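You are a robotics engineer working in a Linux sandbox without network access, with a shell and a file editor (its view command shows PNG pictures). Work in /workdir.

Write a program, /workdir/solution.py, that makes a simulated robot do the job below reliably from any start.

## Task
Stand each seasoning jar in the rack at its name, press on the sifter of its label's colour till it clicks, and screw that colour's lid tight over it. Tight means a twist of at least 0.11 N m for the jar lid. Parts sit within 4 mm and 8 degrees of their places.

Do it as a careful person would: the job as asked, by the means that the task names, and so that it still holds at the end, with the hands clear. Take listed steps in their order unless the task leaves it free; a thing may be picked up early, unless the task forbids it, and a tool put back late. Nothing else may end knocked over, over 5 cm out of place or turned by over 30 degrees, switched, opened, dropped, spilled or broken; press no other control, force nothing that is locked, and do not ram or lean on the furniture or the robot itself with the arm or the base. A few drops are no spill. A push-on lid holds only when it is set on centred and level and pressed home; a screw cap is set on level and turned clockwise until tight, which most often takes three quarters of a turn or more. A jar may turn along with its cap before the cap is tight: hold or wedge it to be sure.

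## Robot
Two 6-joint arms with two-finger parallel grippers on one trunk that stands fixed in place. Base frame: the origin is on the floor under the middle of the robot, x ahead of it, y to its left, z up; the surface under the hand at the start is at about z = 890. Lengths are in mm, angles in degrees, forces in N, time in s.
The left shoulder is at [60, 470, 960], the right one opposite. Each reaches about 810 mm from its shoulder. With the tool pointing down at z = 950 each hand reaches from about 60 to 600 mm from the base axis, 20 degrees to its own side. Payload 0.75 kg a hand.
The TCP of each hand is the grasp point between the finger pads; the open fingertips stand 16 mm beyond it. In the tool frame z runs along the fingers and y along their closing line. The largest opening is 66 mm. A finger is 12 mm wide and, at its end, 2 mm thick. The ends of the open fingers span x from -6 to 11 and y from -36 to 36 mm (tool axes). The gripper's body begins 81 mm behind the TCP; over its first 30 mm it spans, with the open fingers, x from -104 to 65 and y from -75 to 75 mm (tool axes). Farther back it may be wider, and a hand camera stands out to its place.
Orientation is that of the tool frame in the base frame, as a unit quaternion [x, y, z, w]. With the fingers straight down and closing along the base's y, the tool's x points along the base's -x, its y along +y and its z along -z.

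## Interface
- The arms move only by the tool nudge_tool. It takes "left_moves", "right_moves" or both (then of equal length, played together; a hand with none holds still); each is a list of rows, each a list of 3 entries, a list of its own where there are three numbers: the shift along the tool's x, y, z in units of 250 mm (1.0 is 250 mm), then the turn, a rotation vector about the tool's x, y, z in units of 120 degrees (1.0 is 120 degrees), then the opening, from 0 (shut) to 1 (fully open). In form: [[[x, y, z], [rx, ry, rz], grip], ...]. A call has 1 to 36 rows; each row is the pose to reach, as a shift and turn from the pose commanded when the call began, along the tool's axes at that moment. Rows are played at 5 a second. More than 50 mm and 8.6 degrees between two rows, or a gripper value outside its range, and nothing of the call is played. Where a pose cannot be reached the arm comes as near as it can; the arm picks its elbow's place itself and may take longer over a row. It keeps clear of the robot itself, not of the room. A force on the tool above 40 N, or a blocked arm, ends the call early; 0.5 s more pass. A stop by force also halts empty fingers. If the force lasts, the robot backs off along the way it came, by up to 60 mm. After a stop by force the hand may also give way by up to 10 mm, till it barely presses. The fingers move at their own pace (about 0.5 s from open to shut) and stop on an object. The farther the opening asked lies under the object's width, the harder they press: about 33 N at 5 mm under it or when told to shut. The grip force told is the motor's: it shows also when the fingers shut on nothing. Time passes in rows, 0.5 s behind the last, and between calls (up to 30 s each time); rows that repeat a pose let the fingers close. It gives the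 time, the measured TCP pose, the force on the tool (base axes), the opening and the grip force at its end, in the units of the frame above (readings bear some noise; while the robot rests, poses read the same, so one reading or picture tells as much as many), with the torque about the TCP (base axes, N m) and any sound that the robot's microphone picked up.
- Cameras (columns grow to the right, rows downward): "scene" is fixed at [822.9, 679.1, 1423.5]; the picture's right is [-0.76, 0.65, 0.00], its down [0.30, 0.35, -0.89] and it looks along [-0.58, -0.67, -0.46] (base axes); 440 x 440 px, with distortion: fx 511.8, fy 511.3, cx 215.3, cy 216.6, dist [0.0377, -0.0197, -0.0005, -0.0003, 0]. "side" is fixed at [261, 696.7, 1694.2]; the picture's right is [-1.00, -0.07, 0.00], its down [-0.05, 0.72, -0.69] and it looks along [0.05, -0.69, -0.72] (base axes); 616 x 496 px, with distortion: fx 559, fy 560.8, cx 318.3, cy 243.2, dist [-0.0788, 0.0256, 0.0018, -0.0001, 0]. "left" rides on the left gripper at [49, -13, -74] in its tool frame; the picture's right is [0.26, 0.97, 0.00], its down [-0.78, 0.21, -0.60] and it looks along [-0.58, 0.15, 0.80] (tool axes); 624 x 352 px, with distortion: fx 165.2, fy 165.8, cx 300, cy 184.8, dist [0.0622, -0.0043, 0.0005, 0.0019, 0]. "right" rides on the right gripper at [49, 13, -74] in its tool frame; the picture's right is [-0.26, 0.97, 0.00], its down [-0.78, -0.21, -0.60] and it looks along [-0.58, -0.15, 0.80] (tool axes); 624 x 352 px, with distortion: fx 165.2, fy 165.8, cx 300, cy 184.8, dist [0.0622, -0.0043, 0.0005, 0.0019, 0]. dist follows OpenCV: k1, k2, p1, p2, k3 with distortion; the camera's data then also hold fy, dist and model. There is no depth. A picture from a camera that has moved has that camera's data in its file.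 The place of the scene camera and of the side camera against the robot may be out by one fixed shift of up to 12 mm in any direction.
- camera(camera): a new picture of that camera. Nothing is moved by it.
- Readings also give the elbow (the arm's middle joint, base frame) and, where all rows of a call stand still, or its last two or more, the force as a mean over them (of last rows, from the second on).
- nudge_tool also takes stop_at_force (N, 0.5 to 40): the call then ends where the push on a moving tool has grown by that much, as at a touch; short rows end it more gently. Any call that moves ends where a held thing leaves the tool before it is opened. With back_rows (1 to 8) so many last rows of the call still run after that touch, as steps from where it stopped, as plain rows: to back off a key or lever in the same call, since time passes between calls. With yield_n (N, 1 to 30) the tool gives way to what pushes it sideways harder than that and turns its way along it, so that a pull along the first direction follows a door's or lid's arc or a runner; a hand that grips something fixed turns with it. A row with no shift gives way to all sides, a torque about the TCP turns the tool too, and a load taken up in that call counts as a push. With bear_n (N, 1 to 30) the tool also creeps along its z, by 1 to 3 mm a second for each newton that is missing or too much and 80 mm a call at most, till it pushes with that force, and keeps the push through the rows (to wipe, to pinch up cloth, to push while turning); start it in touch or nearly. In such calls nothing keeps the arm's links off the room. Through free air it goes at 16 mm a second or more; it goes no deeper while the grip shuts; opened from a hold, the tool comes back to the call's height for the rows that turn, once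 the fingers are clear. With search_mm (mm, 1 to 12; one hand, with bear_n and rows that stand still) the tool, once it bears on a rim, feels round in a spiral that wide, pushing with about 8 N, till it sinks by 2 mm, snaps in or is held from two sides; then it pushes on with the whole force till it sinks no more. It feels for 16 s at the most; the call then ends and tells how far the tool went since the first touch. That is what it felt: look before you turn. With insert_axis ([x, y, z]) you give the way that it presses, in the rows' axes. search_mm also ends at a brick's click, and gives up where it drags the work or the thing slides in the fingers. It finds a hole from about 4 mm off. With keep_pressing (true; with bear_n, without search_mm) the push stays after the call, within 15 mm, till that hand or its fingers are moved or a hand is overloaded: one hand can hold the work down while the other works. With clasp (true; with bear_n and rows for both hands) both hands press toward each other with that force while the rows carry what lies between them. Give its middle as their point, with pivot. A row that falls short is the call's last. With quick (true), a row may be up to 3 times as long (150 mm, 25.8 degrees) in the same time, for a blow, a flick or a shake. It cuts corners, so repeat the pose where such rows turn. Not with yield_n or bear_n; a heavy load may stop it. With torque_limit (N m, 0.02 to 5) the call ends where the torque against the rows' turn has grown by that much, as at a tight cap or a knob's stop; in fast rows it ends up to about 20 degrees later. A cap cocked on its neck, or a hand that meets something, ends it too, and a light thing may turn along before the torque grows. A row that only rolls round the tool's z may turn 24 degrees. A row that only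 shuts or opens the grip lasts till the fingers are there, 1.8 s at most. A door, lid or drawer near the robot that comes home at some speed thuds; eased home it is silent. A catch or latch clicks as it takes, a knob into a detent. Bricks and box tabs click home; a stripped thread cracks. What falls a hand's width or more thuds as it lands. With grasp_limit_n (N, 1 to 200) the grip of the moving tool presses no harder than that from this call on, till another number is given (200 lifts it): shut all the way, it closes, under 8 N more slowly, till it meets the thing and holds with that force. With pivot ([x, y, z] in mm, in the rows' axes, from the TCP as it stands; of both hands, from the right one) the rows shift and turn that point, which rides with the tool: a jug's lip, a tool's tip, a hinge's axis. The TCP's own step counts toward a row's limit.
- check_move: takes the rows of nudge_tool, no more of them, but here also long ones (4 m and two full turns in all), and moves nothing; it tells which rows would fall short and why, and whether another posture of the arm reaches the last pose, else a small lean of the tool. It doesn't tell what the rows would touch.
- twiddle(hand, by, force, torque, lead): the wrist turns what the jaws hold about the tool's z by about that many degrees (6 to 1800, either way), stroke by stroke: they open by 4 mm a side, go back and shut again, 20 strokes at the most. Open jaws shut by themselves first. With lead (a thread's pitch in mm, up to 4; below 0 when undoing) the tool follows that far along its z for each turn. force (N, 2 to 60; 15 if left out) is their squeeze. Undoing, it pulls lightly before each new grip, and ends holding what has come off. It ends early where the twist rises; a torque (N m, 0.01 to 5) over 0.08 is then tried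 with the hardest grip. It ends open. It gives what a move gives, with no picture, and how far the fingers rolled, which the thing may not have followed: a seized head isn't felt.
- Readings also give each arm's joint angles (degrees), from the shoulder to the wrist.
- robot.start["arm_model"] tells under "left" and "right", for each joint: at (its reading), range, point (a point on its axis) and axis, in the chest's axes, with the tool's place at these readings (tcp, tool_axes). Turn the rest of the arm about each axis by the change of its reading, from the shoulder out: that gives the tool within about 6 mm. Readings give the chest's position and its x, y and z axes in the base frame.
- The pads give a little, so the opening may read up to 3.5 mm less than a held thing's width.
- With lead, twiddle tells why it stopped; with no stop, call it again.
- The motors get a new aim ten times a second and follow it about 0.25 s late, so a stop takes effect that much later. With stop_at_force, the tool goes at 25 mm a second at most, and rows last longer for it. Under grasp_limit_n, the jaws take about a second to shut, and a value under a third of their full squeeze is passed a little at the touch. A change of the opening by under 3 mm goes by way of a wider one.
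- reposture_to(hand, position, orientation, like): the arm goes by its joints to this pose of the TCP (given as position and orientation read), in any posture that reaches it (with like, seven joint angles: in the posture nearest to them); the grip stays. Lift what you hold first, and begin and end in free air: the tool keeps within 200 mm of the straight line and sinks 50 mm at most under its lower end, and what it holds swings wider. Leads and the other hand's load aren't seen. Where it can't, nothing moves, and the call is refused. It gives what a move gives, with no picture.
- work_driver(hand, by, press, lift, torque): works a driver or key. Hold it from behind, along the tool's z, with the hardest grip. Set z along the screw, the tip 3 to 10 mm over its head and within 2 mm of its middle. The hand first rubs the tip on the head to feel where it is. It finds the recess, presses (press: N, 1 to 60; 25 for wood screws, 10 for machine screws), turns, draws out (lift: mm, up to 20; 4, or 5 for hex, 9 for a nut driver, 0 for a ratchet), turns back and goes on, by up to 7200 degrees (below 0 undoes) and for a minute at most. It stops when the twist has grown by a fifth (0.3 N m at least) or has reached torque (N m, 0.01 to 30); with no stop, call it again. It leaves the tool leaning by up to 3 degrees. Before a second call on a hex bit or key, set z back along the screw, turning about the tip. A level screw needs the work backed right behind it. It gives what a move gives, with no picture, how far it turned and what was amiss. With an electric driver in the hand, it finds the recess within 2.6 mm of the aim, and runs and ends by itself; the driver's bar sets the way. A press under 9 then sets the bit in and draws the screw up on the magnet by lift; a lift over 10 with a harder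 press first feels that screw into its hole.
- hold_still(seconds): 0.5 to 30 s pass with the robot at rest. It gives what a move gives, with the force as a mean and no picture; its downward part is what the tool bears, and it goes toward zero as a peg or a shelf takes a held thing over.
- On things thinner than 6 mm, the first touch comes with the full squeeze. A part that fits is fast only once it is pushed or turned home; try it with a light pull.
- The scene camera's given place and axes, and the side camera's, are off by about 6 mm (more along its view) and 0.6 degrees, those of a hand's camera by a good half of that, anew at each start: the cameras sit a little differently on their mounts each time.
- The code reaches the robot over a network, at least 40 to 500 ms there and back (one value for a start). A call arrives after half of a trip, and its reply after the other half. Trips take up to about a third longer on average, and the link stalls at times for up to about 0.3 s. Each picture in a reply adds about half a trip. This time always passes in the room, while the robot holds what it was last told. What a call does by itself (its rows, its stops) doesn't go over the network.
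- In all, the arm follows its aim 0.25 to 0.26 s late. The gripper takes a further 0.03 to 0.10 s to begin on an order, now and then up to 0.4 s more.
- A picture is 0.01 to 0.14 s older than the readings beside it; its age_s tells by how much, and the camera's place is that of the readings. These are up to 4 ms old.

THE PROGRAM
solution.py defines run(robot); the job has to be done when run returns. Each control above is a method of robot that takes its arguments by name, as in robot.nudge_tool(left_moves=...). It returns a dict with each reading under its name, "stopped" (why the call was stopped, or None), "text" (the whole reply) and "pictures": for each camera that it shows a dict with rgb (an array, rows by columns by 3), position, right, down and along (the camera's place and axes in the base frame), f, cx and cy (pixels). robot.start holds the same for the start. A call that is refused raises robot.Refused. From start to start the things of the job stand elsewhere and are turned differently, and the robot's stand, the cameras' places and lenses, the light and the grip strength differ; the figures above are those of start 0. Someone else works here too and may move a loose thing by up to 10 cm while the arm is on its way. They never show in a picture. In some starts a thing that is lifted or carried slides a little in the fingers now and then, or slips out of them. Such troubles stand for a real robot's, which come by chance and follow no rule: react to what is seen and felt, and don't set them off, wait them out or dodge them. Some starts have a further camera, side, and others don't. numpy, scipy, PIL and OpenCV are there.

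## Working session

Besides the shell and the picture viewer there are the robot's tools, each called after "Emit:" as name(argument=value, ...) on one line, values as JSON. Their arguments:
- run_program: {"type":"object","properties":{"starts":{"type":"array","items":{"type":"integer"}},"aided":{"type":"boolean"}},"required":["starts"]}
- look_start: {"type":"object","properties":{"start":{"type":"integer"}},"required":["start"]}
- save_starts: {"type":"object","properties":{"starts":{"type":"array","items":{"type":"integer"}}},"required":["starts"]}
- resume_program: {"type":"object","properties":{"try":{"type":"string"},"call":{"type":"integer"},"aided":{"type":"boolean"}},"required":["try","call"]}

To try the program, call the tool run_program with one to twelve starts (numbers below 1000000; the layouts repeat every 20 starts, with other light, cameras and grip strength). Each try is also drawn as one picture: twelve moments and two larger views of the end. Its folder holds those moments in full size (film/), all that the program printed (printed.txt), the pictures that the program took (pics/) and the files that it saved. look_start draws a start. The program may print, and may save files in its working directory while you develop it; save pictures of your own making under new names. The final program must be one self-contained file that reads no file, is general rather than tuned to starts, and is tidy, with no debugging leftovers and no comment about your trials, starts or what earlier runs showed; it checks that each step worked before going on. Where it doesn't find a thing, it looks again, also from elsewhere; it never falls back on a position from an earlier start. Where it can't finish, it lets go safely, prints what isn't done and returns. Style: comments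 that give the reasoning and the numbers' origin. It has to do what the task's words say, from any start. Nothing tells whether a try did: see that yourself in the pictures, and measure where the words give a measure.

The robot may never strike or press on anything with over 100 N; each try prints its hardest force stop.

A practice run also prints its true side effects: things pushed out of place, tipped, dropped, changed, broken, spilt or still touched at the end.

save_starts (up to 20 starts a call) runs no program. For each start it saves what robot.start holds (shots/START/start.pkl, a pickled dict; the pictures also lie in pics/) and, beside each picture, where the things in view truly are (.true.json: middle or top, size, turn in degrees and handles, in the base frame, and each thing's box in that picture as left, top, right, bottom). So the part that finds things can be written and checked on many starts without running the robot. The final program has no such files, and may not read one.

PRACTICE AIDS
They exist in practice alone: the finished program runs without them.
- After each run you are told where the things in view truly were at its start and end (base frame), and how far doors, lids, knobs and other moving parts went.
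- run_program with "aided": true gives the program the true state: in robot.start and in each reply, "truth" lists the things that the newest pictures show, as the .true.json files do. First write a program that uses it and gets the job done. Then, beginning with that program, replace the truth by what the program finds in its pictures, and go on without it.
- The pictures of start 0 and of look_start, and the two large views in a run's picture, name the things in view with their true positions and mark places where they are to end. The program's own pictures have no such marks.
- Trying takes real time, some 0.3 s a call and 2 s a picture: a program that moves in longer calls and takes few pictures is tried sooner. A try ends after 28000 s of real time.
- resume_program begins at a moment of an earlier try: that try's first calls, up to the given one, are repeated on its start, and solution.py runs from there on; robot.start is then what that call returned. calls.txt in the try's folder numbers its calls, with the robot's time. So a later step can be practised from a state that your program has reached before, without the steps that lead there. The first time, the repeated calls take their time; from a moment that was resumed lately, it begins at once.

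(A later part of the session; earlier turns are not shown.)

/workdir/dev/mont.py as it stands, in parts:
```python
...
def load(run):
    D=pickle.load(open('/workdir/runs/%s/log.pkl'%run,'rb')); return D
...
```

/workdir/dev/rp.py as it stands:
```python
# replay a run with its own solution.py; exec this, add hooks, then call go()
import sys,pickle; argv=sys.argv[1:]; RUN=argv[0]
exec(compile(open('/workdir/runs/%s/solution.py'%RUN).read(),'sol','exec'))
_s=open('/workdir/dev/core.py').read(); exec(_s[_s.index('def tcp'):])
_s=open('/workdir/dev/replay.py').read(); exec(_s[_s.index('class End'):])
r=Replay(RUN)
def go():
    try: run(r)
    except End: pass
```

```bash
cd /workdir; cat mk.sh; ls dev; cat dev/ov3.py; cat dev/ed.py; ls src; cat dev/log.py 2>/dev/null | head -120
```

```text
#!/bin/bash
# mk.sh dev [run call] | mk.sh final
cd /workdir
cat src/[a-w]_*.py | python3 -c "
import sys,re
s=sys.stdin.read(); s=re.sub(r'\n+(# -{20,})',r'\n\n\n\1',s); sys.stdout.write(s)" > /tmp/final.py
if [ "$1" = dev ]; then cat /tmp/final.py dev/rec.py dev/trace.py > solution.py; [ -n "$2" ] && echo "RESUME=('$2',$3)" >> solution.py; else cp /tmp/final.py solution.py; fi
python3 -c "compile(open('solution.py').read(),'s','exec')" && wc -l solution.py
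aims.py
align.py
b1.py
bias.py
cal2.py
cal2s.py
core.py
cov.py
cov2.py
creep.py
creep2.py
creep3.py
creep4.py
e1.py
e2.py
e3.py
e4.py
ed.py
events.py
exp_dither.py
exp_settle.py
f1.py
f2.py
f3.py
f4.py
f5.py
fg.py
fm.py
fp.py
fq.py
fr.py
fs.py
fv.py
hue.py
j1.py
k1.py
k2.py
kin0.py
lay.pkl
lib0.py
mont.py
mv.py
o0.txt
o6.txt
ov2.py
ov3.py
p1.py
p2.py
p3.py
p4.py
p5.py
p6.py
p7.py
passive.py
poses2_004_start0.pkl
poses2_005_start5.pkl
poses2_005_start6.pkl
poses_004_start0.pkl
poses_005_start5.pkl
poses_005_start6.pkl
rec.py
replay.py
rp.py
rr.py
s1.py
s2.py
s3.py
snap.py
sp.py
sv.py
sv2.py
sv3.py
t10.py
t11.py
t12.py
t2.py
t3.py
t4.py
t5.py
t6.py
t7.py
t8.py
t9.py
topple.py
trace.py
v0.py
w1.py
w2.py
x1.py
x2.py
# overlay with the run's own code: ov3.py RUN n1,n2 [x0,y0,x1,y1] [zoom]
exec(open('/workdir/dev/rp.py').read())
want=[int(a) for a in argv[1].split(',')]; ims=[]; K=int(argv[3]) if len(argv)>3 else 2
_pic=Arm.picture
def pic(s): s.view=_pic(s); return s.view
Arm.picture=pic
_look=Bench.look
def look(s,a):
    v=_look(s,a); n=len(r.log)
    if n in want:
        raw=np.clip(a.view.rgb*200,0,255).astype(np.uint8)
        im=draw(a.view,raw,[t for t in s.things() if t.shown]+[a.fingers],s.things()+[a.fingers],K)
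        if len(argv)>2: x0,y0,x1,y1=[K*int(x) for x in argv[2].split(',')]; im=im[y0:y1,x0:x1].copy()
        cv2.putText(im,str(n),(5,30),0,1,(0,255,255),2); ims.append(im)
    if n>=max(want): raise End()
    return v
Bench.look=look
go()
nc=2 if ims[0].shape[1]>560 else 3
while len(ims)%nc: ims.append(ims[0]*0)
M=np.vstack([np.hstack(ims[i:i+nc]) for i in range(0,len(ims),nc)])
if M.shape[1]>1700: M=cv2.resize(M,None,fx=1700/M.shape[1],fy=1700/M.shape[1],interpolation=cv2.INTER_AREA)
cv2.imwrite('/tmp/m_%s.png'%RUN[-3:],M)
def sub(path,a,b):
    path='/workdir/src/'+path.removesuffix('.py')+'.py' if '/' not in path else path
    s=open(path).read(); assert s.count(a)==1,(path,a[:60],s.count(a)); open(path,'w').write(s.replace(a,b))
def between(path,a,b,new):
    path='/workdir/src/'+path.removesuffix('.py')+'.py' if '/' not in path else path
    s=open(path).read(); assert s.count(a)==1,(path,a,s.count(a)); i=s.index(a); j=s.index(b,i+1) if b else len(s); open(path,'w').write(s[:i]+new+s[j:])
a_geometry.py
b_pictures.py
c_things.py
d_scene.py
e_arm.py
f_bench.py
g_plan.py
h_job.py
```

```bash
cd /workdir; cat dev/rec.py dev/trace.py dev/rp.py; python3 - <<'E'
import cv2,numpy as np
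ns=[288,290,299,302,307,309,311,321,323,327,330,334,342,346,349,355,357,359,362,364,372,376,382,383]
ims=[]
for n in ns:
    im=cv2.imread(f'runs/025_start258/pics/{n:03d}_right.png')[20:300,120:500].copy()
    cv2.putText(im,str(n),(5,25),0,0.8,(255,0,255),2); ims.append(im)
cv2.imwrite('/tmp/a.png',np.vstack([np.hstack(ims[i:i+4]) for i in range(0,24,4)]))
E
```

```text
import pickle as _pk, time as _tm
np.set_printoptions(precision=2,suppress=True,linewidth=200)
RESUME=None
def _unpack(c):
    c=dict(c); c['pictures']={k:dict(p,rgb=cv2.imdecode(p['png'],1)) for k,p in c.get('pictures',{}).items()}; return c
class Rec:
    def __init__(s,r):
        s.r=r; s.wall={}; s.log=[]; s.old=[]; s.last_truth=None
        if RESUME:
            D=_pk.load(open('/workdir/runs/%s/log.pkl'%RESUME[0],'rb')); s.start=D['start']; s.old=D['log'][:RESUME[1]]
        else: s.start=r.start
        s.Refused=r.Refused; s.note(s.start)
    def note(s,r): s.last_truth=r.get('truth',s.last_truth)
    def __getattr__(s,name):
        def call(**kw):
            if len(s.log)<len(s.old):
                e=s.old[len(s.log)]; assert e[0]==name,(len(s.log),e[0],name); s.log.append(e); r=_unpack(e[2]); s.note(r)
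                if len(s.log)==len(s.old): print('---- live')
                return r
            t0=_tm.time(); r=getattr(s.r,name)(**kw); s.note(r); s.wall[name]=s.wall.get(name,0)+np.array([1,_tm.time()-t0,len(kw.get('left_moves',kw.get('right_moves',[])))])
            c=dict(r); c['pictures']={k:dict({a:b for a,b in p.items() if a!='rgb'},png=cv2.imencode('.png',p['rgb'])[1]) for k,p in r.get('pictures',{}).items()}
            s.log.append((name,kw,c)); return r
        return call
    def save(s,**kw): print('wall',s.wall); _pk.dump(dict(start=s.start,log=s.log,**kw),open('log.pkl','wb'))
NAMES={'chil':'red','sesa':'yellow','seaw':'green','sea ':'blue'}
def world(truth):
    T=[]; n={'jar lid':0,'jar sifter':0}
    for t in truth:
        if t['name']=='seasoning rack': T.append(Rack(list(HUES),standing(t['centre'],t['yaw']*DEG)))
        elif t['name'] in n:
            T.append((Lid if 'lid' in t['name'] else Sifter)(list(HUES)[n[t['name']]],standing(t['centre']))); n[t['name']]+=1
        elif t['name'].endswith(' jar'): T.append(Jar(NAMES[t['name'][:4]],standing(t['centre'],t['yaw']*DEG)))
    return T
def brief(T): return '(%.1f %.1f %.1f y%.1f t%.1f)'%(*T[:3,3],yaw_of(T)/DEG,tilt_of(T)/DEG)
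_run=run; _TR=[]; _R=[None]
def _t(*a): _TR.append('%d '%len(_R[0].log)+' '.join(str(x) for x in a))
def _tru(t):
    if not _R[0].last_truth: return ''
    n={'Jar':{'red':'chilli','yellow':'sesame','green':'seaweed','blue':'sea salt','seasoning':''}[t.colour]+' jar','Lid':'jar lid','Sifter':'jar sifter','Rack':'seasoning rack'}[type(t).__name__.replace('Fallen','Jar')]
    c=carry(t.world(),np.array([0,0,t.height/2])); L=[u for u in _R[0].last_truth if u['name']==n]
    if not L: return '-'
    u=min(L,key=lambda u:np.linalg.norm(c-u['centre'])); return 'e-t %s z%s y%s t%s'%((c-u['centre']).round(1),u['centre'][2],u['yaw'],u.get('tilt'))
def _nm(x): return x.side if isinstance(x,Arm) else str(x) if isinstance(x,(Thing,str)) else ''
def _wrap(cls,name,before=None,after=None):
    f=getattr(cls,name)
    def g(s,*a,**k):
        if before: before(s,*a,**k)
        try: r=f(s,*a,**k)
        except Trouble as e:
            if name in('rack_jar','press_sifter','screw_lid','free_hands'): _t('!!TROUBLE',name,e); print(len(_R[0].log),end=' ')
            raise
        if after: after(s,r,*a,**k)
        return r
    g.__name__=name; setattr(cls,name,g)
for _n in ('rack_jar','press_sifter','screw_lid'):
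    _wrap(Job,_n,lambda s,*a,_n=_n:_t('=====',_n,*a,'time',max(x.reply['time'] for x in s.arms)))
for _n in ('grasp','make_room','set_down','release','put_in','stand_up','tighten','look_at','lose'):
    _wrap(Job,_n,lambda s,*a,_n=_n:_t('--',_n,*[_nm(x) for x in a]))
_wrap(Job,'free_hands')
_wrap(Job,'line_up',None,lambda s,r,a,g,rise:_t('lined',r,'off',(a.load.world()-g())[:3,3].round(1)))
_wrap(Job,'plan',None,lambda s,r,*a:_t('plan',r[0].side,'lean',round(180-tilt_of(r[1])/DEG),'turn',round(yaw_of(r[2])/DEG),'spot',None if r[3] is None else brief(r[3])))
_wrap(Job,'plan_strokes',None,lambda s,r,*a:_t('strokes',r[0].side,'lean',round(180-tilt_of(r[1])/DEG),'stroke',round(r[2]/DEG)))
_wrap(Bench,'look',None,lambda s,r,a:_t('look',a.side[0],' '.join('%s%s%d/%d'%(t.colour[0],type(t).__name__[0],t.seen*10,t.shown*10) for t in s.things() if t.shown>.15),*(['|',brief(a.load.world()),_tru(a.load)] if a.load else [])))
_wrap(Job,'check',None,lambda s,r,a,p,*d:a.load or _t('   at',brief(p.world()),_tru(p),'pinch',carry(inv(p.world())@a.tool.world(),np.array(PINCH,float)).round(1)))
_wrap(Job,'confirm',None,lambda s,r,a,p:_t('   placed',p.local[:3,3].round(1),brief(p.world()),_tru(p)))
_wrap(Arm,'settle',None,lambda s,r,*a:_t('settle %.1f'%r,'stretch %d'%s.stretch(s.tool.world())))
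_wrap(Arm,'dip',None,lambda s,r,*a,**k:_t('dip %.1f'%a[0],brief(s.load.world()),_tru(s.load),'F',s.reply[s.side+'_ft_force']))
_wrap(Arm,'grip',None,lambda s,r,*a,**k:a[0]==0 and _t('shut',s.fingers.gap,s.reply[s.side+'_grasp_force']))
_wrap(Arm,'take',None,lambda s,r,p:(p.get('heard') or p.get('stopped')) and _t('*',p.get('heard'),p.get('stopped'),'gap',s.fingers.gap))
_wrap(Arm,'play',lambda s,*a,**k:setattr(s,'_T0',s.tool.world()),lambda s,r,*a,**k:'torque_limit' in k and _t('stroke %.0f'%(yaw_of(s._T0@inv(s.tool.world()))/DEG),'M',s.reply[s.side+'_moment'],'F',s.reply[s.side+'_ft_force'],'wind',(s.wind_up()/DEG).round(1)))
def run(robot):
    r=_R[0]=robot if hasattr(robot,'old') and type(robot).__name__=='Replay' else Rec(robot); t0=_tm.process_time()
    try: _run(r)
    finally:
        print('cpu %d'%(_tm.process_time()-t0))
        if type(r).__name__!='Replay': open('trace.txt','w').write('\n'.join(_TR)+'\n'); r.save()
# replay a run with its own solution.py; exec this, add hooks, then call go()
import sys,pickle; argv=sys.argv[1:]; RUN=argv[0]
exec(compile(open('/workdir/runs/%s/solution.py'%RUN).read(),'sol','exec'))
_s=open('/workdir/dev/core.py').read(); exec(_s[_s.index('def tcp'):])
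_s=open('/workdir/dev/replay.py').read(); exec(_s[_s.index('class End'):])
r=Replay(RUN)
def go():
    try: run(r)
    except End: pass
```

View /tmp/a.png

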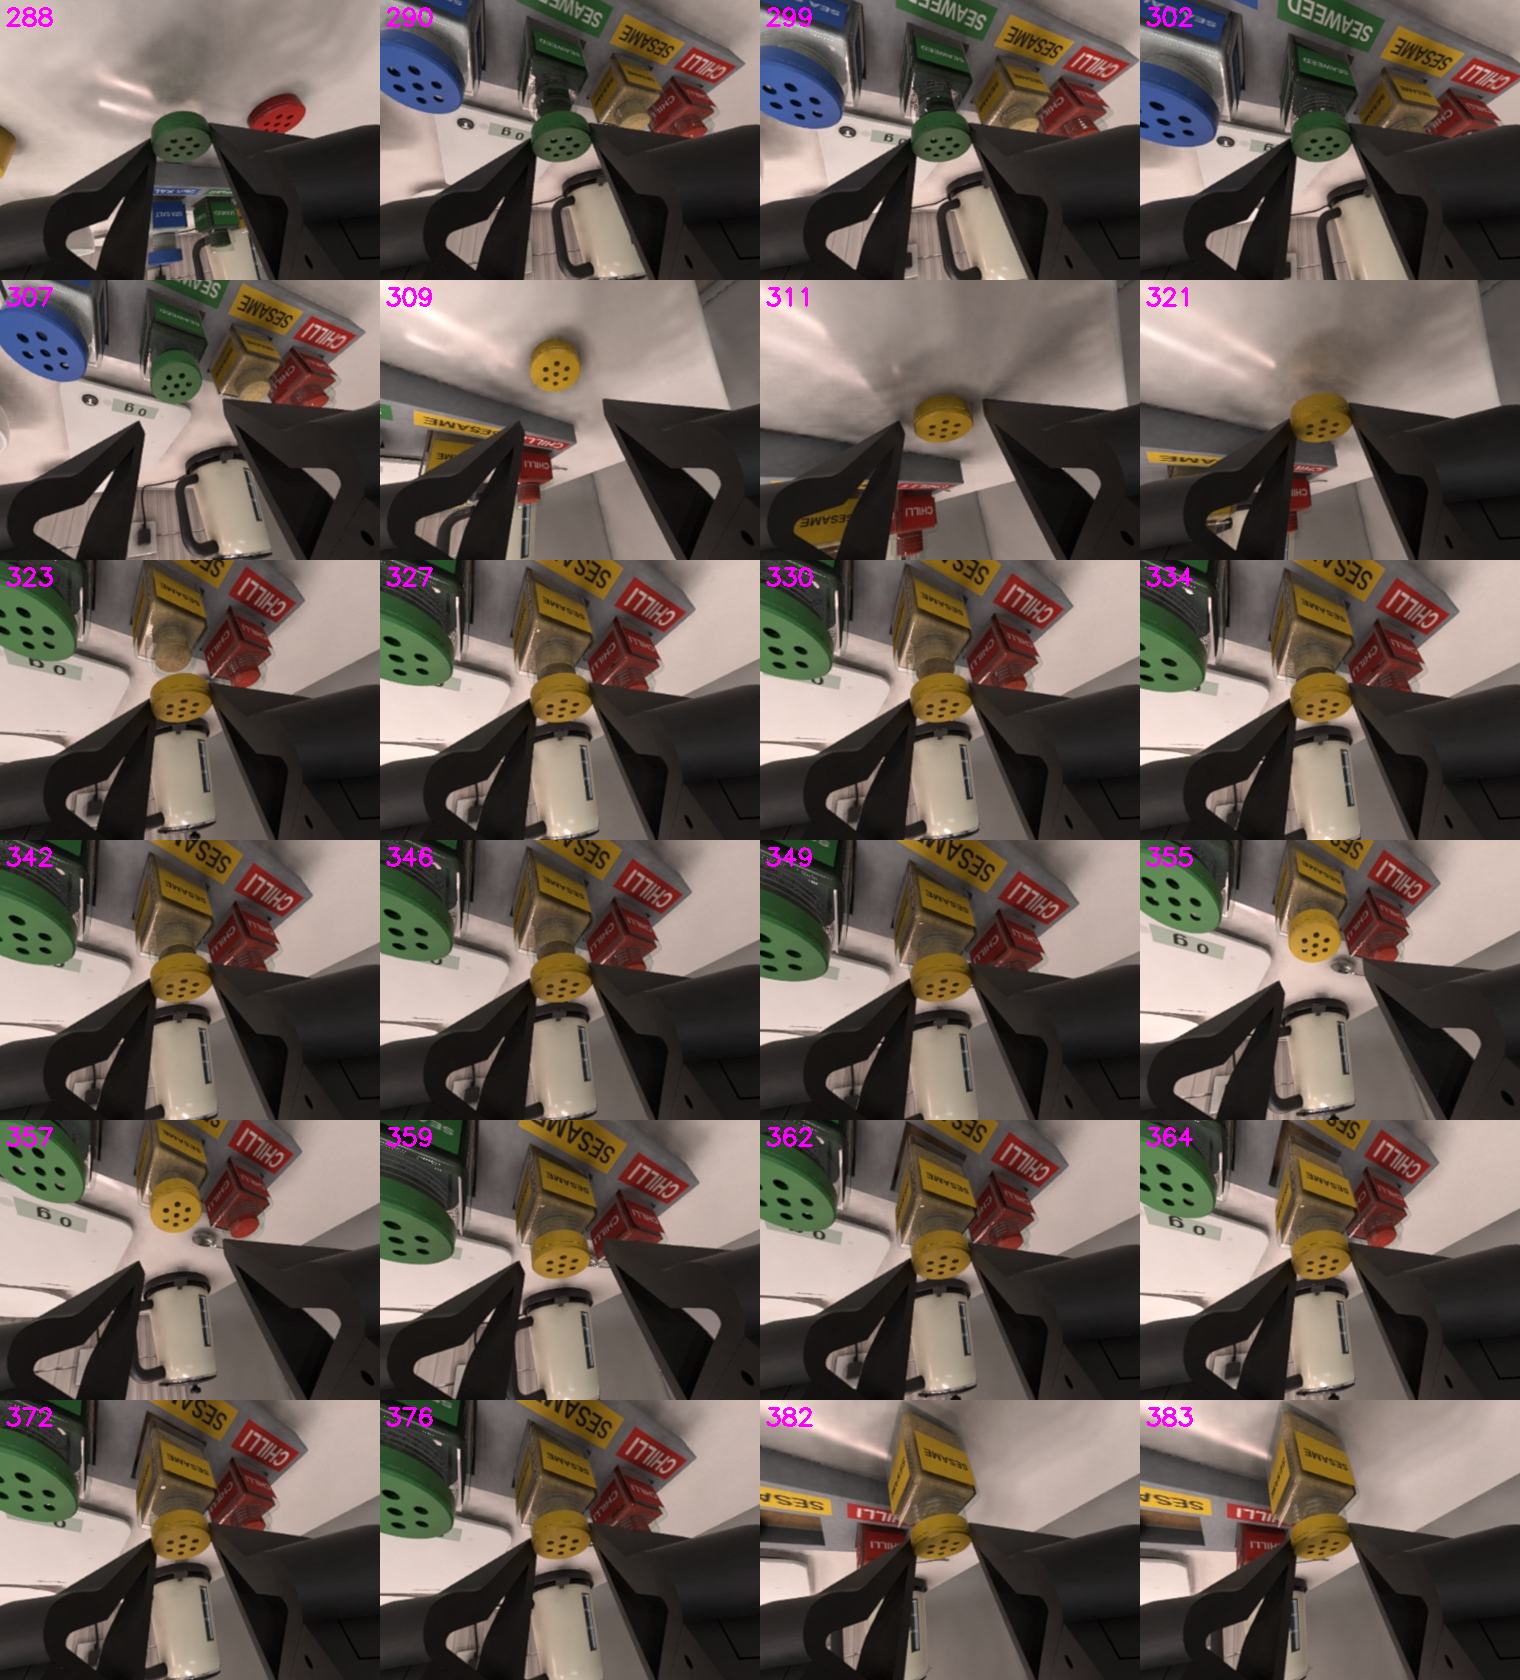

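```bash
cd /workdir/runs/025_start258; cat pics/349_right.json | head -c 900; echo; python3 - <<'E'
import glob,re
cams=[l.split() for l in open('calls.txt') if 'camera' in l]
pics=sorted(int(p[5:8]) for p in glob.glob('pics/*.png') if not p.startswith('pics/000'))
print(len(cams),len(pics))
print([(c[0],p) for c,p in zip(cams,pics) if 300<p<400])
E
sed -n 270,336p calls.txt | tr '\n' ';' | sed 's/ s nudge_tool//g'; cd /workdir; grep -h '\* ' runs/0*/trace.txt | grep -v None.None | sed -E 's/^[0-9]+ //; s/stopped in.*//; s/gap.*//' | sort | uniq -c | sort -rn | head -30
```

```text
{"position": [422.2, -63.4, 1033.4], "right": [-0.5834, 0.7997, 0.1419], "down": [0.3935, 0.1255, 0.9107], "along": [0.7105, 0.5871, -0.3879], "f": 165.2, "cx": 300.0, "cy": 184.8, "fy": 165.8, "dist": [0.0622, -0.0043, 0.0005, 0.0019, 0], "model": "radial", "age_s": 0.043}
126 126
[('262', 302), ('267', 307), ('269', 309), ('271', 311), ('280', 321), ('282', 323), ('286', 327), ('289', 330), ('292', 334), ('300', 342), ('304', 346), ('307', 349), ('312', 355), ('314', 357), ('316', 359), ('319', 362), ('321', 364), ('329', 372), ('332', 376), ('338', 382), ('339', 383), ('342', 386), ('345', 389), ('348', 393), ('351', 396), ('354', 399)]
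270 425.2;271 425.6 s camera;272 427.3;273 428.6;274 429.8;275 431.1;276 432.4;277 433.6;278 435.1;279 436.5;280 436.9 s camera;281 440.2;282 440.5 s camera;283 442.5;284 444.1;285 445.8;286 446.1 s camera;287 448.0;288 449.2;289 449.6 s camera;290 451.1;291 452.6;292 452.9 s camera;293 454.7;294 456.1;295 457.4;296 458.6;297 459.9;298 461.2;299 462.4;300 462.8 s camera;301 464.3;302 466.0;303 467.4;304 467.8 s camera;305 469.7;306 471.4;307 471.7 s camera;308 473.4;309 474.7;310 476.1;311 478.0;312 478.4 s camera;313 480.0;314 480.3 s camera;315 482.4;316 482.8 s camera;317 484.6;318 486.0;319 486.3 s camera;320 488.2;321 488.5 s camera;322 490.5;323 492.3;324 493.9;325 495.2;326 496.4;327 497.8;328 499.4;329 499.8 s camera;330 501.7;331 503.4;332 503.8 s camera;333 505.5;334 507.0;335 508.5;336 510.0;    398 * None 
    168 * snap None 
      3 * pop None 
      1 * thud None 
      1 * thud 
      1 * snap 
```

```bash
cd /workdir; grep -l -i 'pop' runs/0*/trace.txt | tr '\n' ' '; grep -H 'has not clicked' runs/0*/printed.txt
```

```text
runs/013_start125/trace.txt runs/013_start126/trace.txt runs/016_start130/trace.txt runs/023_start205/printed.txt:press sifter green - the green sifter has not clicked
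runs/025_start258/printed.txt:press sifter yellow - the yellow sifter has not clicked
runs/025_start258/printed.txt:press sifter yellow - the yellow sifter has not clicked
```

```bash
cd /workdir; for r in 013_start125 013_start126 016_start130; do echo "== $r"; grep -B9 -A12 'pop' runs/$r/trace.txt | cut -c1-190; done; ./mk.sh dev
```

```text
== 013_start125
213 look l sR8/2 gS9/7 bS8/3 bJ7/8 gL9/4 yL9/5 gJ9/10 bL10/8 | (557.2 17.0 997.2 y6.6 t0.5) e-t [ 0.2 -4.   0.7] z1002.0 y-167.0 t2
215 settle 0.6 stretch 576
216 look l sR8/2 gS6/7 bJ6/8 gL10/4 yL10/3 gJ7/10 bL9/5 | (558.6 15.6 982.3 y7.0 t1.0) e-t [ 0.6 -4.4  0.8] z987.0 y-167.0 t2
219 settle 0.9 stretch 576
220 look l sR8/2 gS7/7 bJ6/8 gL10/4 yL10/3 gJ8/10 bL10/5 | (558.0 16.4 980.8 y6.0 t0.4) e-t [ 1.  -4.6  0.3] z986.0 y-168.0 t2
226 settle 0.7 stretch 576
227 look l sR8/2 gS7/7 bJ6/8 gL9/4 yL10/3 gJ7/10 bL10/5 | (557.9 15.7 981.1 y6.7 t0.4) e-t [ 0.9 -4.2  0.6] z986.0 y-167.0 t2
228 dip 7.2 (557.8 14.2 972.1 y6.6 t0.5) e-t [-0.2 -4.8  0.6] z977.0 y-167.0 t2 F [-12.1, 10.4, -2.0]
229 * snap None gap 34.6
230 * pop None gap 34.6
230 -- release left green jar  
234 look l sR8/1 gS9/5 bS7/4 bJ7/9 gL10/3 yL9/5 gJ9/8 bL9/10
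234    placed [ 0.5  0.5 71.5] (558.3 14.8 971.4 y-88.5 t0.3) e-t [ 0.2 -4.2 -0.1] z977.0 y-166.0 t0
234 ===== press_sifter yellow time 344.4
234 plan left lean 30 turn 90 spot None
234 -- pick left yellow sifter 
236 look l sR5/3 rS9/5 gS6/5 bS9/3 yS9/10 yJ6/10 rJ2/6 gJ6/8
236    at (417.6 169.7 890.0 y0.0 t0.0) e-t [ 1.6 -2.3 -0.5] z896.0 y-60.0 t0 pinch [ 0.1 -1.  53.7]
236 settle 0.2 stretch 399
238 look l sR4/3 gS8/4 bS10/2 yS9/10 yJ7/10 rJ3/7 gJ4/8
238    at (418.3 169.4 890.0 y0.0 t0.0) e-t [ 2.3 -2.6 -0.5] z896.0 y-60.0 t0 pinch [-0.3 -0.8  6.9]
239 settle 0.8 stretch 383
== 013_start126
463 look l sR6/1 gS7/6 rJ6/5 gL9/10 yS9/7 yJ2/10 gJ5/4 yL10/1 rL10/2 | (432.3 -21.5 989.0 y-1.1 t3.2) e-t [ 0.1  2.8 -0.5] z995.0 y-78.0 t3
465 * snap None gap 34.9
469 settle 1.8 stretch 605
470 look l sR5/1 gS8/6 rJ4/5 gL9/10 yS7/7 gJ8/4 rL10/1 | (434.6 -21.3 982.2 y-1.3 t3.0) e-t [ 0.4  2.9 -0.3] z988.0 y-79.0 t3
476 settle 4.6 stretch 605
477 look l sR5/1 gS7/8 rJ3/2 gL9/10 yS8/7 | (435.1 -19.0 981.8 y-3.9 t3.4) e-t [ 1.   2.4 -0.7] z988.0 y-82.0 t4
478 dip 7.8 (436.7 -21.2 970.3 y-3.8 t3.2) e-t [ 1.6  2.1 -1.2] z977.0 y-82.0 t3 F [-7.0, 8.0, -2.9]
483 -- line_up left   yellow jar
485 look l sR5/2 gS9/10 gL9/10 yS9/7 bJ8/3 yJ0/6 gJ8/10 | (416.5 -1.0 993.9 y-1.6 t6.1) e-t [-0.9  3.4  0.4] z999.0 y-82.0 t9
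487 * pop None gap 34.9
492 settle 7.1 stretch 605
493 look l sR4/1 gS6/5 rJ4/5 gL10/6 yS1/7 bJ6/2 yJ1/10 gJ6/5 yL9/2 rL10/4 | (434.9 -23.1 987.9 y2.8 t10.6) e-t [-0.7  3.7 -0.7] z994.0 y-83.0 t13
494 look l sR4/1 gS6/5 rJ5/5 gL10/6 yS3/8 bJ6/2 yJ1/10 gJ5/5 yL10/2 rL10/4 | (433.1 -22.6 986.1 y2.6 t8.6) e-t [-2.3  4.1 -2.5] z994.0 y-83.0 t13
494 !!TROUBLE press_sifter the yellow sifter is not where it was thought to be
494 -- put_aside left
494 -- set_down left 
495 * snap None gap 32.9
496 look l yS0/7 bJ5/7 gJ0/5 | (328.3 184.1 889.3 y-1.4 t6.6) e-t [ -5.3   2.6 -13.3] z908.0 y-173.0 t115
497 look l yS4/7 bJ4/7 gJ0/5 | (343.5 180.5 893.3 y6.3 t35.3) e-t [ 11.7  -2.9 -10.2] z908.0 y-173.0 t115
502 settle 0.9 stretch 300
506 look l yS3/7 bJ0/5 gJ0/8 | (349.7 161.7 901.6 y0.6 t6.8) e-t [15.1 -6.  -2. ] z909.0 y167.0 t153
506 -- release left   
== 016_start130
311 -- put_in left  red jar  
313 look l sR8/5 rS8/7 rJ8/10 gJ1/3 yJ6/5 | (462.7 118.4 995.7 y17.8 t0.3) e-t [ 1.7  1.4 -0.8] z1002.0 y82.0 t1
320 settle 1.4 stretch 485
321 look l sR9/5 rS8/7 rJ9/10 gJ3/2 yJ7/5 | (462.9 119.7 985.8 y18.4 t1.4) e-t [ 1.8  1.8 -0.7] z992.0 y83.0 t1
321 lined True off [-0.1  0.8  7.9]
322 dip 5.4 (463.2 119.2 983.1 y18.5 t1.3) e-t [ 1.2  1.3 -0.4] z989.0 y83.0 t1 F [-2.6, 0.6, 1.4]
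323 dip 11.2 (464.6 118.8 971.9 y18.8 t0.5) e-t [ 1.6  1.9 -0.6] z978.0 y83.0 t2 F [-3.7, 1.0, 1.2]
324 look l sR9/4 rS9/3 rJ9/10 yJ8/3 | (464.8 118.9 971.6 y18.8 t0.4) e-t [ 1.8  0.9 -0.9] z978.0 y83.0 t2
328 * snap None gap 34.9
329 * pop None gap 35.0
329 !!TROUBLE press_sifter the red sifter does not click
329 -- put_aside left
329 -- set_down left 
331 look l sR5/2 rS9/7 rJ6/10 yS9/4 yJ8/6 | (355.4 197.4 901.3 y8.9 t2.8) e-t [ 1.3  2.6 -0.2] z907.0 y73.0 t2
332 settle 0.8 stretch 338
334 look l sR5/2 rS9/7 rJ6/10 yS10/4 yJ8/6 | (353.7 199.2 889.8 y8.9 t2.1) e-t [ 1.6  2.3 -0.7] z896.0 y73.0 t1
334 -- release left   
338 look l sR5/3 rS10/10 rJ6/10 gS9/3 yS9/4 yJ7/7
339 ===== press_sifter red time 465.0
339 plan left lean 25 turn 90 spot None
339 -- pick left red sifter 
341 look l sR6/2 rS9/10 rJ6/10 yS2/4 yJ4/5
1823 solution.py
```

Emit:
run_program(starts=[258,205,267,255], aided=true)

```text
start 258: the program ran to its end; ended at 1240 s after 650 calls; force stops 0; side effects: none; picture: runs/026_start258/film.png
truly, at the start (base frame, mm): seasoning rack middle [484.0, -49.0, 904.0], turned -85.0 degrees; chilli jar middle [451.0, 155.0, 929.0], turned -82.0 degrees; sesame jar middle [487.0, 240.0, 929.0], turned -76.0 degrees; seaweed jar middle [573.0, 264.0, 929.0], turned 83.0 degrees; sea salt jar middle [380.0, 106.0, 929.0], turned -76.0 degrees; jar sifter middle [365.0, -117.0, 896.0], turned 46.0 degrees; jar lid middle [354.0, -382.0, 904.0], turned -132.0 degrees; jar sifter middle [379.0, 20.0, 896.0], turned -23.0 degrees; jar lid middle [453.0, -306.0, 904.0], turned -135.0 degrees; jar sifter middle [386.0, -192.0, 896.0], turned -58.0 degrees; jar lid middle [322.0, -291.0, 904.0], turned -138.0 degrees; jar sifter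 middle [365.0, -51.0, 896.0], turned 17.0 degrees; jar lid middle [445.0, -402.0, 904.0], turned 53.0 degrees; cereal bowl middle [640.0, -280.0, 921.0], turned -90.0 degrees; kitchen scale tare button middle [604.0, -145.0, 909.0], slid to -0.0 (shut 0.0, open 2.0); mug middle [630.0, -480.0, 937.0], turned 110.0 degrees
truly, at the end (base frame, mm): seasoning rack middle [484.0, -49.0, 904.0], turned -85.0 degrees; chilli jar middle [481.0, 60.0, 939.0], turned -85.0 degrees; sesame jar middle [488.0, -13.0, 939.0], turned -86.0 degrees; seaweed jar middle [495.0, -85.0, 939.0], turned 5.0 degrees; sea salt jar middle [502.0, -155.0, 939.0], turned -85.0 degrees; jar sifter middle [481.0, 60.0, 976.0], turned 66.0 degrees; jar lid middle [481.0, 60.0, 972.0], turned -147.0 degrees; jar sifter middle [488.0, -13.0, 976.0], turned -34.0 degrees; jar lid middle [488.0, -13.0, 972.0], turned -115.0 degrees; jar sifter middle [495.0, -85.0, 976.0], turned -60.0 degrees; jar lid middle [495.0, -85.0, 972.0], turned -132.0 degrees; jar sifter middle [502.0, -155.0, 976.0], turned -4.0 degrees; jar lid middle [502.0, -155.0, 972.0], turned 78.0 degrees; mug middle [630.0, -480.0, 937.0], turned 110.0 degrees; cereal bowl middle [640.0, -280.0, 921.0], turned -90.0 degrees; kitchen scale tare button middle [604.0, -145.0, 909.0], slid to -0.0 (shut 0.0, open 2.0)
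truly, parts that move: kitchen scale tare button slides from 0 (shut) to 2 (open) mm: -0 at the start, -0 to -0 on the way, -0 at the end; kettle switch turns from 0 (shut) to 14 (open) degrees: 0 at the start, 0 to 0 on the way, 0 at the end; kettle lid turns from 0 (shut) to 82 (open) degrees: -0 at the start, -0 to -0 on the way, -0 at the end; cutlery drawer slides from 0 (shut) to 420 (open) mm: 0 at the start, 0 to 0 on the way, 0 at the end
cpu 45
wall {'nudge_tool': array([ 492. , 1262.2, 3202. ]), 'camera': array([158.  , 213.67,   0.  ])}

start 205: the program ran to its end; ended at 1390 s after 759 calls; force stops 0; side effects: none; picture: runs/026_start205/film.png
truly, at the start (base frame, mm): seasoning rack middle [547.0, 55.0, 904.0], turned -88.0 degrees; chilli jar middle [492.0, 309.0, 929.0], turned 21.0 degrees; sesame jar middle [415.0, 383.0, 929.0], turned 132.0 degrees; seaweed jar middle [536.0, 402.0, 929.0], turned 37.0 degrees; sea salt jar middle [407.0, 247.0, 929.0], turned -171.0 degrees; jar sifter middle [404.0, 19.0, 896.0], turned -157.0 degrees; jar lid middle [414.0, -300.0, 904.0], turned -156.0 degrees; jar sifter middle [416.0, 172.0, 896.0], turned -60.0 degrees; jar lid middle [563.0, -144.0, 904.0], turned -12.0 degrees; jar sifter middle [462.0, -40.0, 896.0], turned -174.0 degrees; jar lid middle [451.0, -161.0, 904.0], turned 142.0 degrees; jar sifter middle [400.0, 114.0, 896.0], turned 90.0 degrees; jar lid middle [561.0, -292.0, 904.0], turned 91.0 degrees; teaspoon middle [620.0, 300.0, 897.0], turned -90.0 degrees; kitchen scale tare button middle [654.0, 5.0, 909.0], slid to -0.0 (shut 0.0, open 2.0)
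truly, at the end (base frame, mm): seasoning rack middle [547.0, 55.0, 904.0], turned -88.0 degrees; chilli jar middle [551.0, 164.0, 939.0], turned 2.0 degrees; sesame jar middle [555.0, 91.0, 939.0], turned 93.0 degrees; seaweed jar middle [556.0, 20.0, 939.0], turned 2.0 degrees; sea salt jar middle [559.0, -52.0, 939.0], turned -177.0 degrees; jar sifter middle [551.0, 164.0, 976.0], turned -136.0 degrees; jar lid middle [551.0, 164.0, 972.0], turned -109.0 degrees; jar sifter middle [555.0, 91.0, 976.0], turned -57.0 degrees; jar lid middle [555.0, 91.0, 972.0], turned 20.0 degrees; jar sifter middle [556.0, 20.0, 976.0], turned -167.0 degrees; jar lid middle [556.0, 20.0, 972.0], turned 150.0 degrees; jar sifter middle [559.0, -52.0, 976.0], turned 73.0 degrees; jar lid middle [559.0, -52.0, 972.0], turned 114.0 degrees; teaspoon middle [620.0, 300.0, 897.0], turned -90.0 degrees; mug middle [680.0, -330.0, 937.0], turned 110.0 degrees
truly, parts that move: kitchen scale tare button slides from 0 (shut) to 2 (open) mm: -0 at the start, -0 to -0 on the way, -0 at the end; kettle switch turns from 0 (shut) to 14 (open) degrees: 0 at the start, 0 to 0 on the way, 0 at the end; kettle lid turns from 0 (shut) to 82 (open) degrees: -0 at the start, -0 to -0 on the way, -0 at the end
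38 rack jar blue - the blue jar has been moved
cpu 61
wall {'nudge_tool': array([ 577.  , 1439.99, 3454.  ]), 'camera': array([182.  , 241.53,   0.  ])}

start 267: the program ran to its end; ended at 948 s after 594 calls; force stops 0; side effects: none; picture: runs/026_start267/film.png
truly, at the start (base frame, mm): seasoning rack middle [439.0, -27.0, 904.0], turned -98.0 degrees; chilli jar middle [406.0, 221.0, 929.0], turned -94.0 degrees; sesame jar middle [354.0, 324.0, 929.0], turned -8.0 degrees; seaweed jar middle [420.0, 312.0, 929.0], turned -92.0 degrees; sea salt jar middle [327.0, 147.0, 929.0], turned -82.0 degrees; jar sifter middle [326.0, -45.0, 896.0], turned -10.0 degrees; jar lid middle [329.0, -341.0, 904.0], turned -11.0 degrees; jar sifter middle [334.0, 210.0, 896.0], turned -177.0 degrees; jar lid middle [429.0, -241.0, 904.0], turned -61.0 degrees; jar sifter middle [323.0, -140.0, 896.0], turned -9.0 degrees; jar lid middle [327.0, -221.0, 904.0], turned -84.0 degrees; jar sifter middle [321.0, 32.0, 896.0], turned -103.0 degrees; jar lid middle [414.0, -356.0, 904.0], turned 172.0 degrees; teaspoon middle [520.0, 250.0, 897.0], turned -90.0 degrees; cereal bowl middle [590.0, -180.0, 921.0], turned -90.0 degrees; kitchen scale tare button middle [554.0, -45.0, 909.0], slid to -0.0 (shut 0.0, open 2.0)
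truly, at the end (base frame, mm): seasoning rack middle [439.0, -27.0, 904.0], turned -98.0 degrees; chilli jar middle [462.0, 79.0, 939.0], turned -98.0 degrees; sesame jar middle [452.0, 8.0, 939.0], turned -8.0 degrees; seaweed jar middle [441.0, -65.0, 939.0], turned -98.0 degrees; sea salt jar middle [432.0, -135.0, 939.0], turned -100.0 degrees; jar sifter middle [462.0, 79.0, 976.0], turned 13.0 degrees; jar lid middle [462.0, 79.0, 972.0], turned -42.0 degrees; jar sifter middle [452.0, 8.0, 976.0], turned -157.0 degrees; jar lid middle [452.0, 8.0, 972.0], turned -38.0 degrees; jar sifter middle [441.0, -65.0, 976.0], turned -18.0 degrees; jar lid middle [441.0, -65.0, 972.0], turned -82.0 degrees; jar sifter middle [432.0, -135.0, 976.0], turned -127.0 degrees; jar lid middle [432.0, -135.0, 972.0], turned -167.0 degrees; mug middle [580.0, -380.0, 937.0], turned 110.0 degrees; teaspoon middle [520.0, 250.0, 897.0], turned -90.0 degrees; cereal bowl middle [590.0, -180.0, 921.0], turned -90.0 degrees
truly, parts that move: kitchen scale tare button slides from 0 (shut) to 2 (open) mm: -0 at the start, -0 to -0 on the way, -0 at the end; kettle lid turns from 0 (shut) to 82 (open) degrees: -0 at the start, -0 to -0 on the way, -0 at the end; kettle switch turns from 0 (shut) to 14 (open) degrees: 0 at the start, 0 to 0 on the way, 0 at the end
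234 press sifter yellow - the yellow sifter is not where it was thought to be
cpu 40
wall {'nudge_tool': array([ 440.  , 1016.12, 3074.  ]), 'camera': array([154.  , 168.04,   0.  ])}

start 255: the program ran to its end; ended at 1241 s after 658 calls; force stops 0; side effects: none; picture: runs/026_start255/film.png
truly, at the start (base frame, mm): seasoning rack middle [473.0, 57.0, 904.0], turned -83.0 degrees; chilli jar middle [490.0, 281.0, 929.0], turned -150.0 degrees; sesame jar middle [425.0, 353.0, 929.0], turned -6.0 degrees; seaweed jar middle [495.0, 386.0, 929.0], turned -21.0 degrees; sea salt jar middle [406.0, 256.0, 929.0], turned -139.0 degrees; jar sifter middle [348.0, -40.0, 896.0], turned -54.0 degrees; jar lid middle [399.0, -292.0, 904.0], turned -74.0 degrees; jar sifter middle [310.0, 156.0, 896.0], turned -136.0 degrees; jar lid middle [511.0, -158.0, 904.0], turned -112.0 degrees; jar sifter middle [342.0, -123.0, 896.0], turned -2.0 degrees; jar lid middle [387.0, -194.0, 904.0], turned -144.0 degrees; jar sifter middle [354.0, 61.0, 896.0], turned -119.0 degrees; jar lid middle [477.0, -299.0, 904.0], turned -149.0 degrees; cereal bowl middle [640.0, -130.0, 921.0], turned -90.0 degrees; kitchen scale tare button middle [604.0, 5.0, 909.0], slid to -0.0 (shut 0.0, open 2.0); teaspoon middle [570.0, 300.0, 897.0], turned -90.0 degrees
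truly, at the end (base frame, mm): seasoning rack middle [473.0, 57.0, 904.0], turned -83.0 degrees; chilli jar middle [468.0, 165.0, 939.0], turned -172.0 degrees; sesame jar middle [476.0, 94.0, 939.0], turned 9.0 degrees; seaweed jar middle [485.0, 23.0, 939.0], turned -82.0 degrees; sea salt jar middle [494.0, -50.0, 939.0], turned -173.0 degrees; jar sifter middle [468.0, 165.0, 976.0], turned -31.0 degrees; jar lid middle [468.0, 165.0, 972.0], turned -13.0 degrees; jar sifter middle [476.0, 94.0, 976.0], turned -128.0 degrees; jar lid middle [476.0, 94.0, 972.0], turned -62.0 degrees; jar sifter middle [485.0, 23.0, 976.0], turned 15.0 degrees; jar lid middle [485.0, 23.0, 972.0], turned -131.0 degrees; jar sifter middle [494.0, -50.0, 976.0], turned -133.0 degrees; jar lid middle [494.0, -50.0, 972.0], turned -130.0 degrees; teaspoon middle [570.0, 300.0, 897.0], turned -90.0 degrees; mug middle [630.0, -330.0, 937.0], turned 110.0 degrees; kettle switch middle [663.0, 263.0, 928.0], turned to 0.0 degrees (shut 0.0, open 14.0)
truly, parts that move: kitchen scale tare button slides from 0 (shut) to 2 (open) mm: -0 at the start, -0 to -0 on the way, -0 at the end; kettle switch turns from 0 (shut) to 14 (open) degrees: 0 at the start, 0 to 0 on the way, 0 at the end; kettle lid turns from 0 (shut) to 82 (open) degrees: -0 at the start, -0 to -0 on the way, -0 at the end; cutlery drawer slides from 0 (shut) to 420 (open) mm: 0 at the start, 0 to 0 on the way, 0 at the end
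cpu 52
wall {'nudge_tool': array([ 493. , 1275.3, 3244. ]), 'camera': array([165.  , 218.54,   0.  ])}
```

```bash
cd /workdir; python3 - <<'E'
import pickle,glob,collections
C=collections.Counter()
for d in sorted(glob.glob('runs/02[0-6]_*/log.pkl')):
    D=pickle.load(open(d,'rb'))
    for name,kw,c in D['log']:
        if c.get('heard'): C[name,repr(c['heard'])]+=1
        if name=='camera': k=c
print(C); print([a for a in k]); print(k['text'][:400])
E
cat > solution.py <<'E'
def run(robot):
    s=robot.start
    print({k:s.get(k) for k in ('time','heard','stopped','right_position','right_finger_gap','right_ft_force','right_moment')})
E
```

```text
Counter({('nudge_tool', "'snap'"): 64, ('nudge_tool', "'thud'"): 1})
['stopped', 'text', 'taken', 'truth', 'pictures']
taken
```

Emit:
resume_program(try="025_start258", call=309, aided=true)

```text
start 258: the program ran to its end; ended at 475 s after 0 calls; force stops 0; side effects: sj jar1 is still touched; sj sifter1 is still touched; picture: runs/027_start258/film.png
truly, at the start (base frame, mm): seasoning rack middle [484.0, -49.0, 904.0], turned -85.0 degrees; chilli jar middle [451.0, 155.0, 929.0], turned -82.0 degrees; sesame jar middle [487.0, 240.0, 929.0], turned -76.0 degrees; seaweed jar middle [573.0, 264.0, 929.0], turned 83.0 degrees; sea salt jar middle [380.0, 106.0, 929.0], turned -76.0 degrees; jar sifter middle [365.0, -117.0, 896.0], turned 46.0 degrees; jar lid middle [354.0, -382.0, 904.0], turned -132.0 degrees; jar sifter middle [379.0, 20.0, 896.0], turned -23.0 degrees; jar lid middle [453.0, -306.0, 904.0], turned -135.0 degrees; jar sifter middle [386.0, -192.0, 896.0], turned -58.0 degrees; jar lid middle [322.0, -291.0, 904.0], turned -138.0 degrees; jar sifter middle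 [365.0, -51.0, 896.0], turned 17.0 degrees; jar lid middle [445.0, -402.0, 904.0], turned 53.0 degrees; cereal bowl middle [640.0, -280.0, 921.0], turned -90.0 degrees; kitchen scale tare button middle [604.0, -145.0, 909.0], slid to -0.0 (shut 0.0, open 2.0); mug middle [630.0, -480.0, 937.0], turned 110.0 degrees
truly, at the end (base frame, mm): seasoning rack middle [484.0, -49.0, 904.0], turned -85.0 degrees; chilli jar middle [482.0, 59.0, 939.0], turned -84.0 degrees; sesame jar middle [488.0, -13.0, 939.0], turned -83.0 degrees; seaweed jar middle [496.0, -85.0, 939.0], turned 95.0 degrees; sea salt jar middle [501.0, -157.0, 939.0], turned -85.0 degrees; jar sifter middle [365.0, -117.0, 896.0], turned 46.0 degrees; jar lid middle [354.0, -382.0, 904.0], turned -132.0 degrees; jar sifter middle [488.0, -13.0, 976.0], turned -32.0 degrees; jar lid middle [453.0, -306.0, 904.0], turned -135.0 degrees; jar sifter middle [496.0, -85.0, 976.0], turned -61.0 degrees; jar lid middle [322.0, -291.0, 904.0], turned -138.0 degrees; jar sifter middle [501.0, -157.0, 976.0], turned 0.0 degrees; jar lid middle [445.0, -402.0, 904.0], turned 53.0 degrees; teaspoon middle [570.0, 150.0, 897.0], turned -90.0 degrees; kitchen scale tare button middle [604.0, -145.0, 909.0], slid to -0.0 (shut 0.0, open 2.0); kettle switch middle [663.0, 112.0, 928.0], turned to 0.0 degrees (shut 0.0, open 14.0)
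truly, parts that move: kitchen scale tare button slides from 0 (shut) to 2 (open) mm: -0 at the start, -0 to -0 on the way, -0 at the end; kettle switch turns from 0 (shut) to 14 (open) degrees: 0 at the start, 0 to 0 on the way, 0 at the end; kettle lid turns from 0 (shut) to 82 (open) degrees: -0 at the start, -0 to -0 on the way, -0 at the end
{'time': 474.7, 'heard': 'pop', 'stopped': None, 'right_position': [483.8, -11.5, 992.6], 'right_finger_gap': 34.5, 'right_ft_force': [8.0, 7.6, 7.0], 'right_moment': [-0.24, 0.0, 0.06]}
```

Emit:
resume_program(try="025_start258", call=317, aided=true)

```text
start 258: the program ran to its end; ended at 485 s after 0 calls; force stops 0; side effects: sj sifter1 is still touched; picture: runs/028_start258/film.png
truly, at the start (base frame, mm): seasoning rack middle [484.0, -49.0, 904.0], turned -85.0 degrees; chilli jar middle [451.0, 155.0, 929.0], turned -82.0 degrees; sesame jar middle [487.0, 240.0, 929.0], turned -76.0 degrees; seaweed jar middle [573.0, 264.0, 929.0], turned 83.0 degrees; sea salt jar middle [380.0, 106.0, 929.0], turned -76.0 degrees; jar sifter middle [365.0, -117.0, 896.0], turned 46.0 degrees; jar lid middle [354.0, -382.0, 904.0], turned -132.0 degrees; jar sifter middle [379.0, 20.0, 896.0], turned -23.0 degrees; jar lid middle [453.0, -306.0, 904.0], turned -135.0 degrees; jar sifter middle [386.0, -192.0, 896.0], turned -58.0 degrees; jar lid middle [322.0, -291.0, 904.0], turned -138.0 degrees; jar sifter middle [365.0, -51.0, 896.0], turned 17.0 degrees; jar lid middle [445.0, -402.0, 904.0], turned 53.0 degrees; cereal bowl middle [640.0, -280.0, 921.0], turned -90.0 degrees; kitchen scale tare button middle [604.0, -145.0, 909.0], slid to -0.0 (shut 0.0, open 2.0); mug middle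 [630.0, -480.0, 937.0], turned 110.0 degrees
truly, at the end (base frame, mm): seasoning rack middle [484.0, -49.0, 904.0], turned -85.0 degrees; chilli jar middle [482.0, 59.0, 939.0], turned -84.0 degrees; sesame jar middle [488.0, -13.0, 939.0], turned -83.0 degrees; seaweed jar middle [496.0, -85.0, 939.0], turned 95.0 degrees; sea salt jar middle [501.0, -157.0, 939.0], turned -85.0 degrees; jar sifter middle [365.0, -117.0, 896.0], turned 46.0 degrees; jar lid middle [354.0, -382.0, 904.0], turned -132.0 degrees; jar sifter middle [488.0, -13.0, 976.0], turned -32.0 degrees; jar lid middle [453.0, -306.0, 904.0], turned -135.0 degrees; jar sifter middle [496.0, -85.0, 976.0], turned -61.0 degrees; jar lid middle [322.0, -291.0, 904.0], turned -138.0 degrees; jar sifter middle [501.0, -157.0, 976.0], turned 0.0 degrees; jar lid middle [445.0, -402.0, 904.0], turned 53.0 degrees; teaspoon middle [570.0, 150.0, 897.0], turned -90.0 degrees; kitchen scale tare button middle [604.0, -145.0, 909.0], slid to -0.0 (shut 0.0, open 2.0); kettle switch middle [663.0, 112.0, 928.0], turned to 0.0 degrees (shut 0.0, open 14.0)
truly, parts that move: kitchen scale tare button slides from 0 (shut) to 2 (open) mm: -0 at the start, -0 to -0 on the way, -0 at the end; kettle switch turns from 0 (shut) to 14 (open) degrees: 0 at the start, 0 to 0 on the way, 0 at the end
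{'time': 484.6, 'heard': 'snap', 'stopped': None, 'right_position': [482.0, -13.1, 995.8], 'right_finger_gap': 34.8, 'right_ft_force': [7.1, 6.5, 0.3], 'right_moment': [0.17, -0.05, -0.07]}
```

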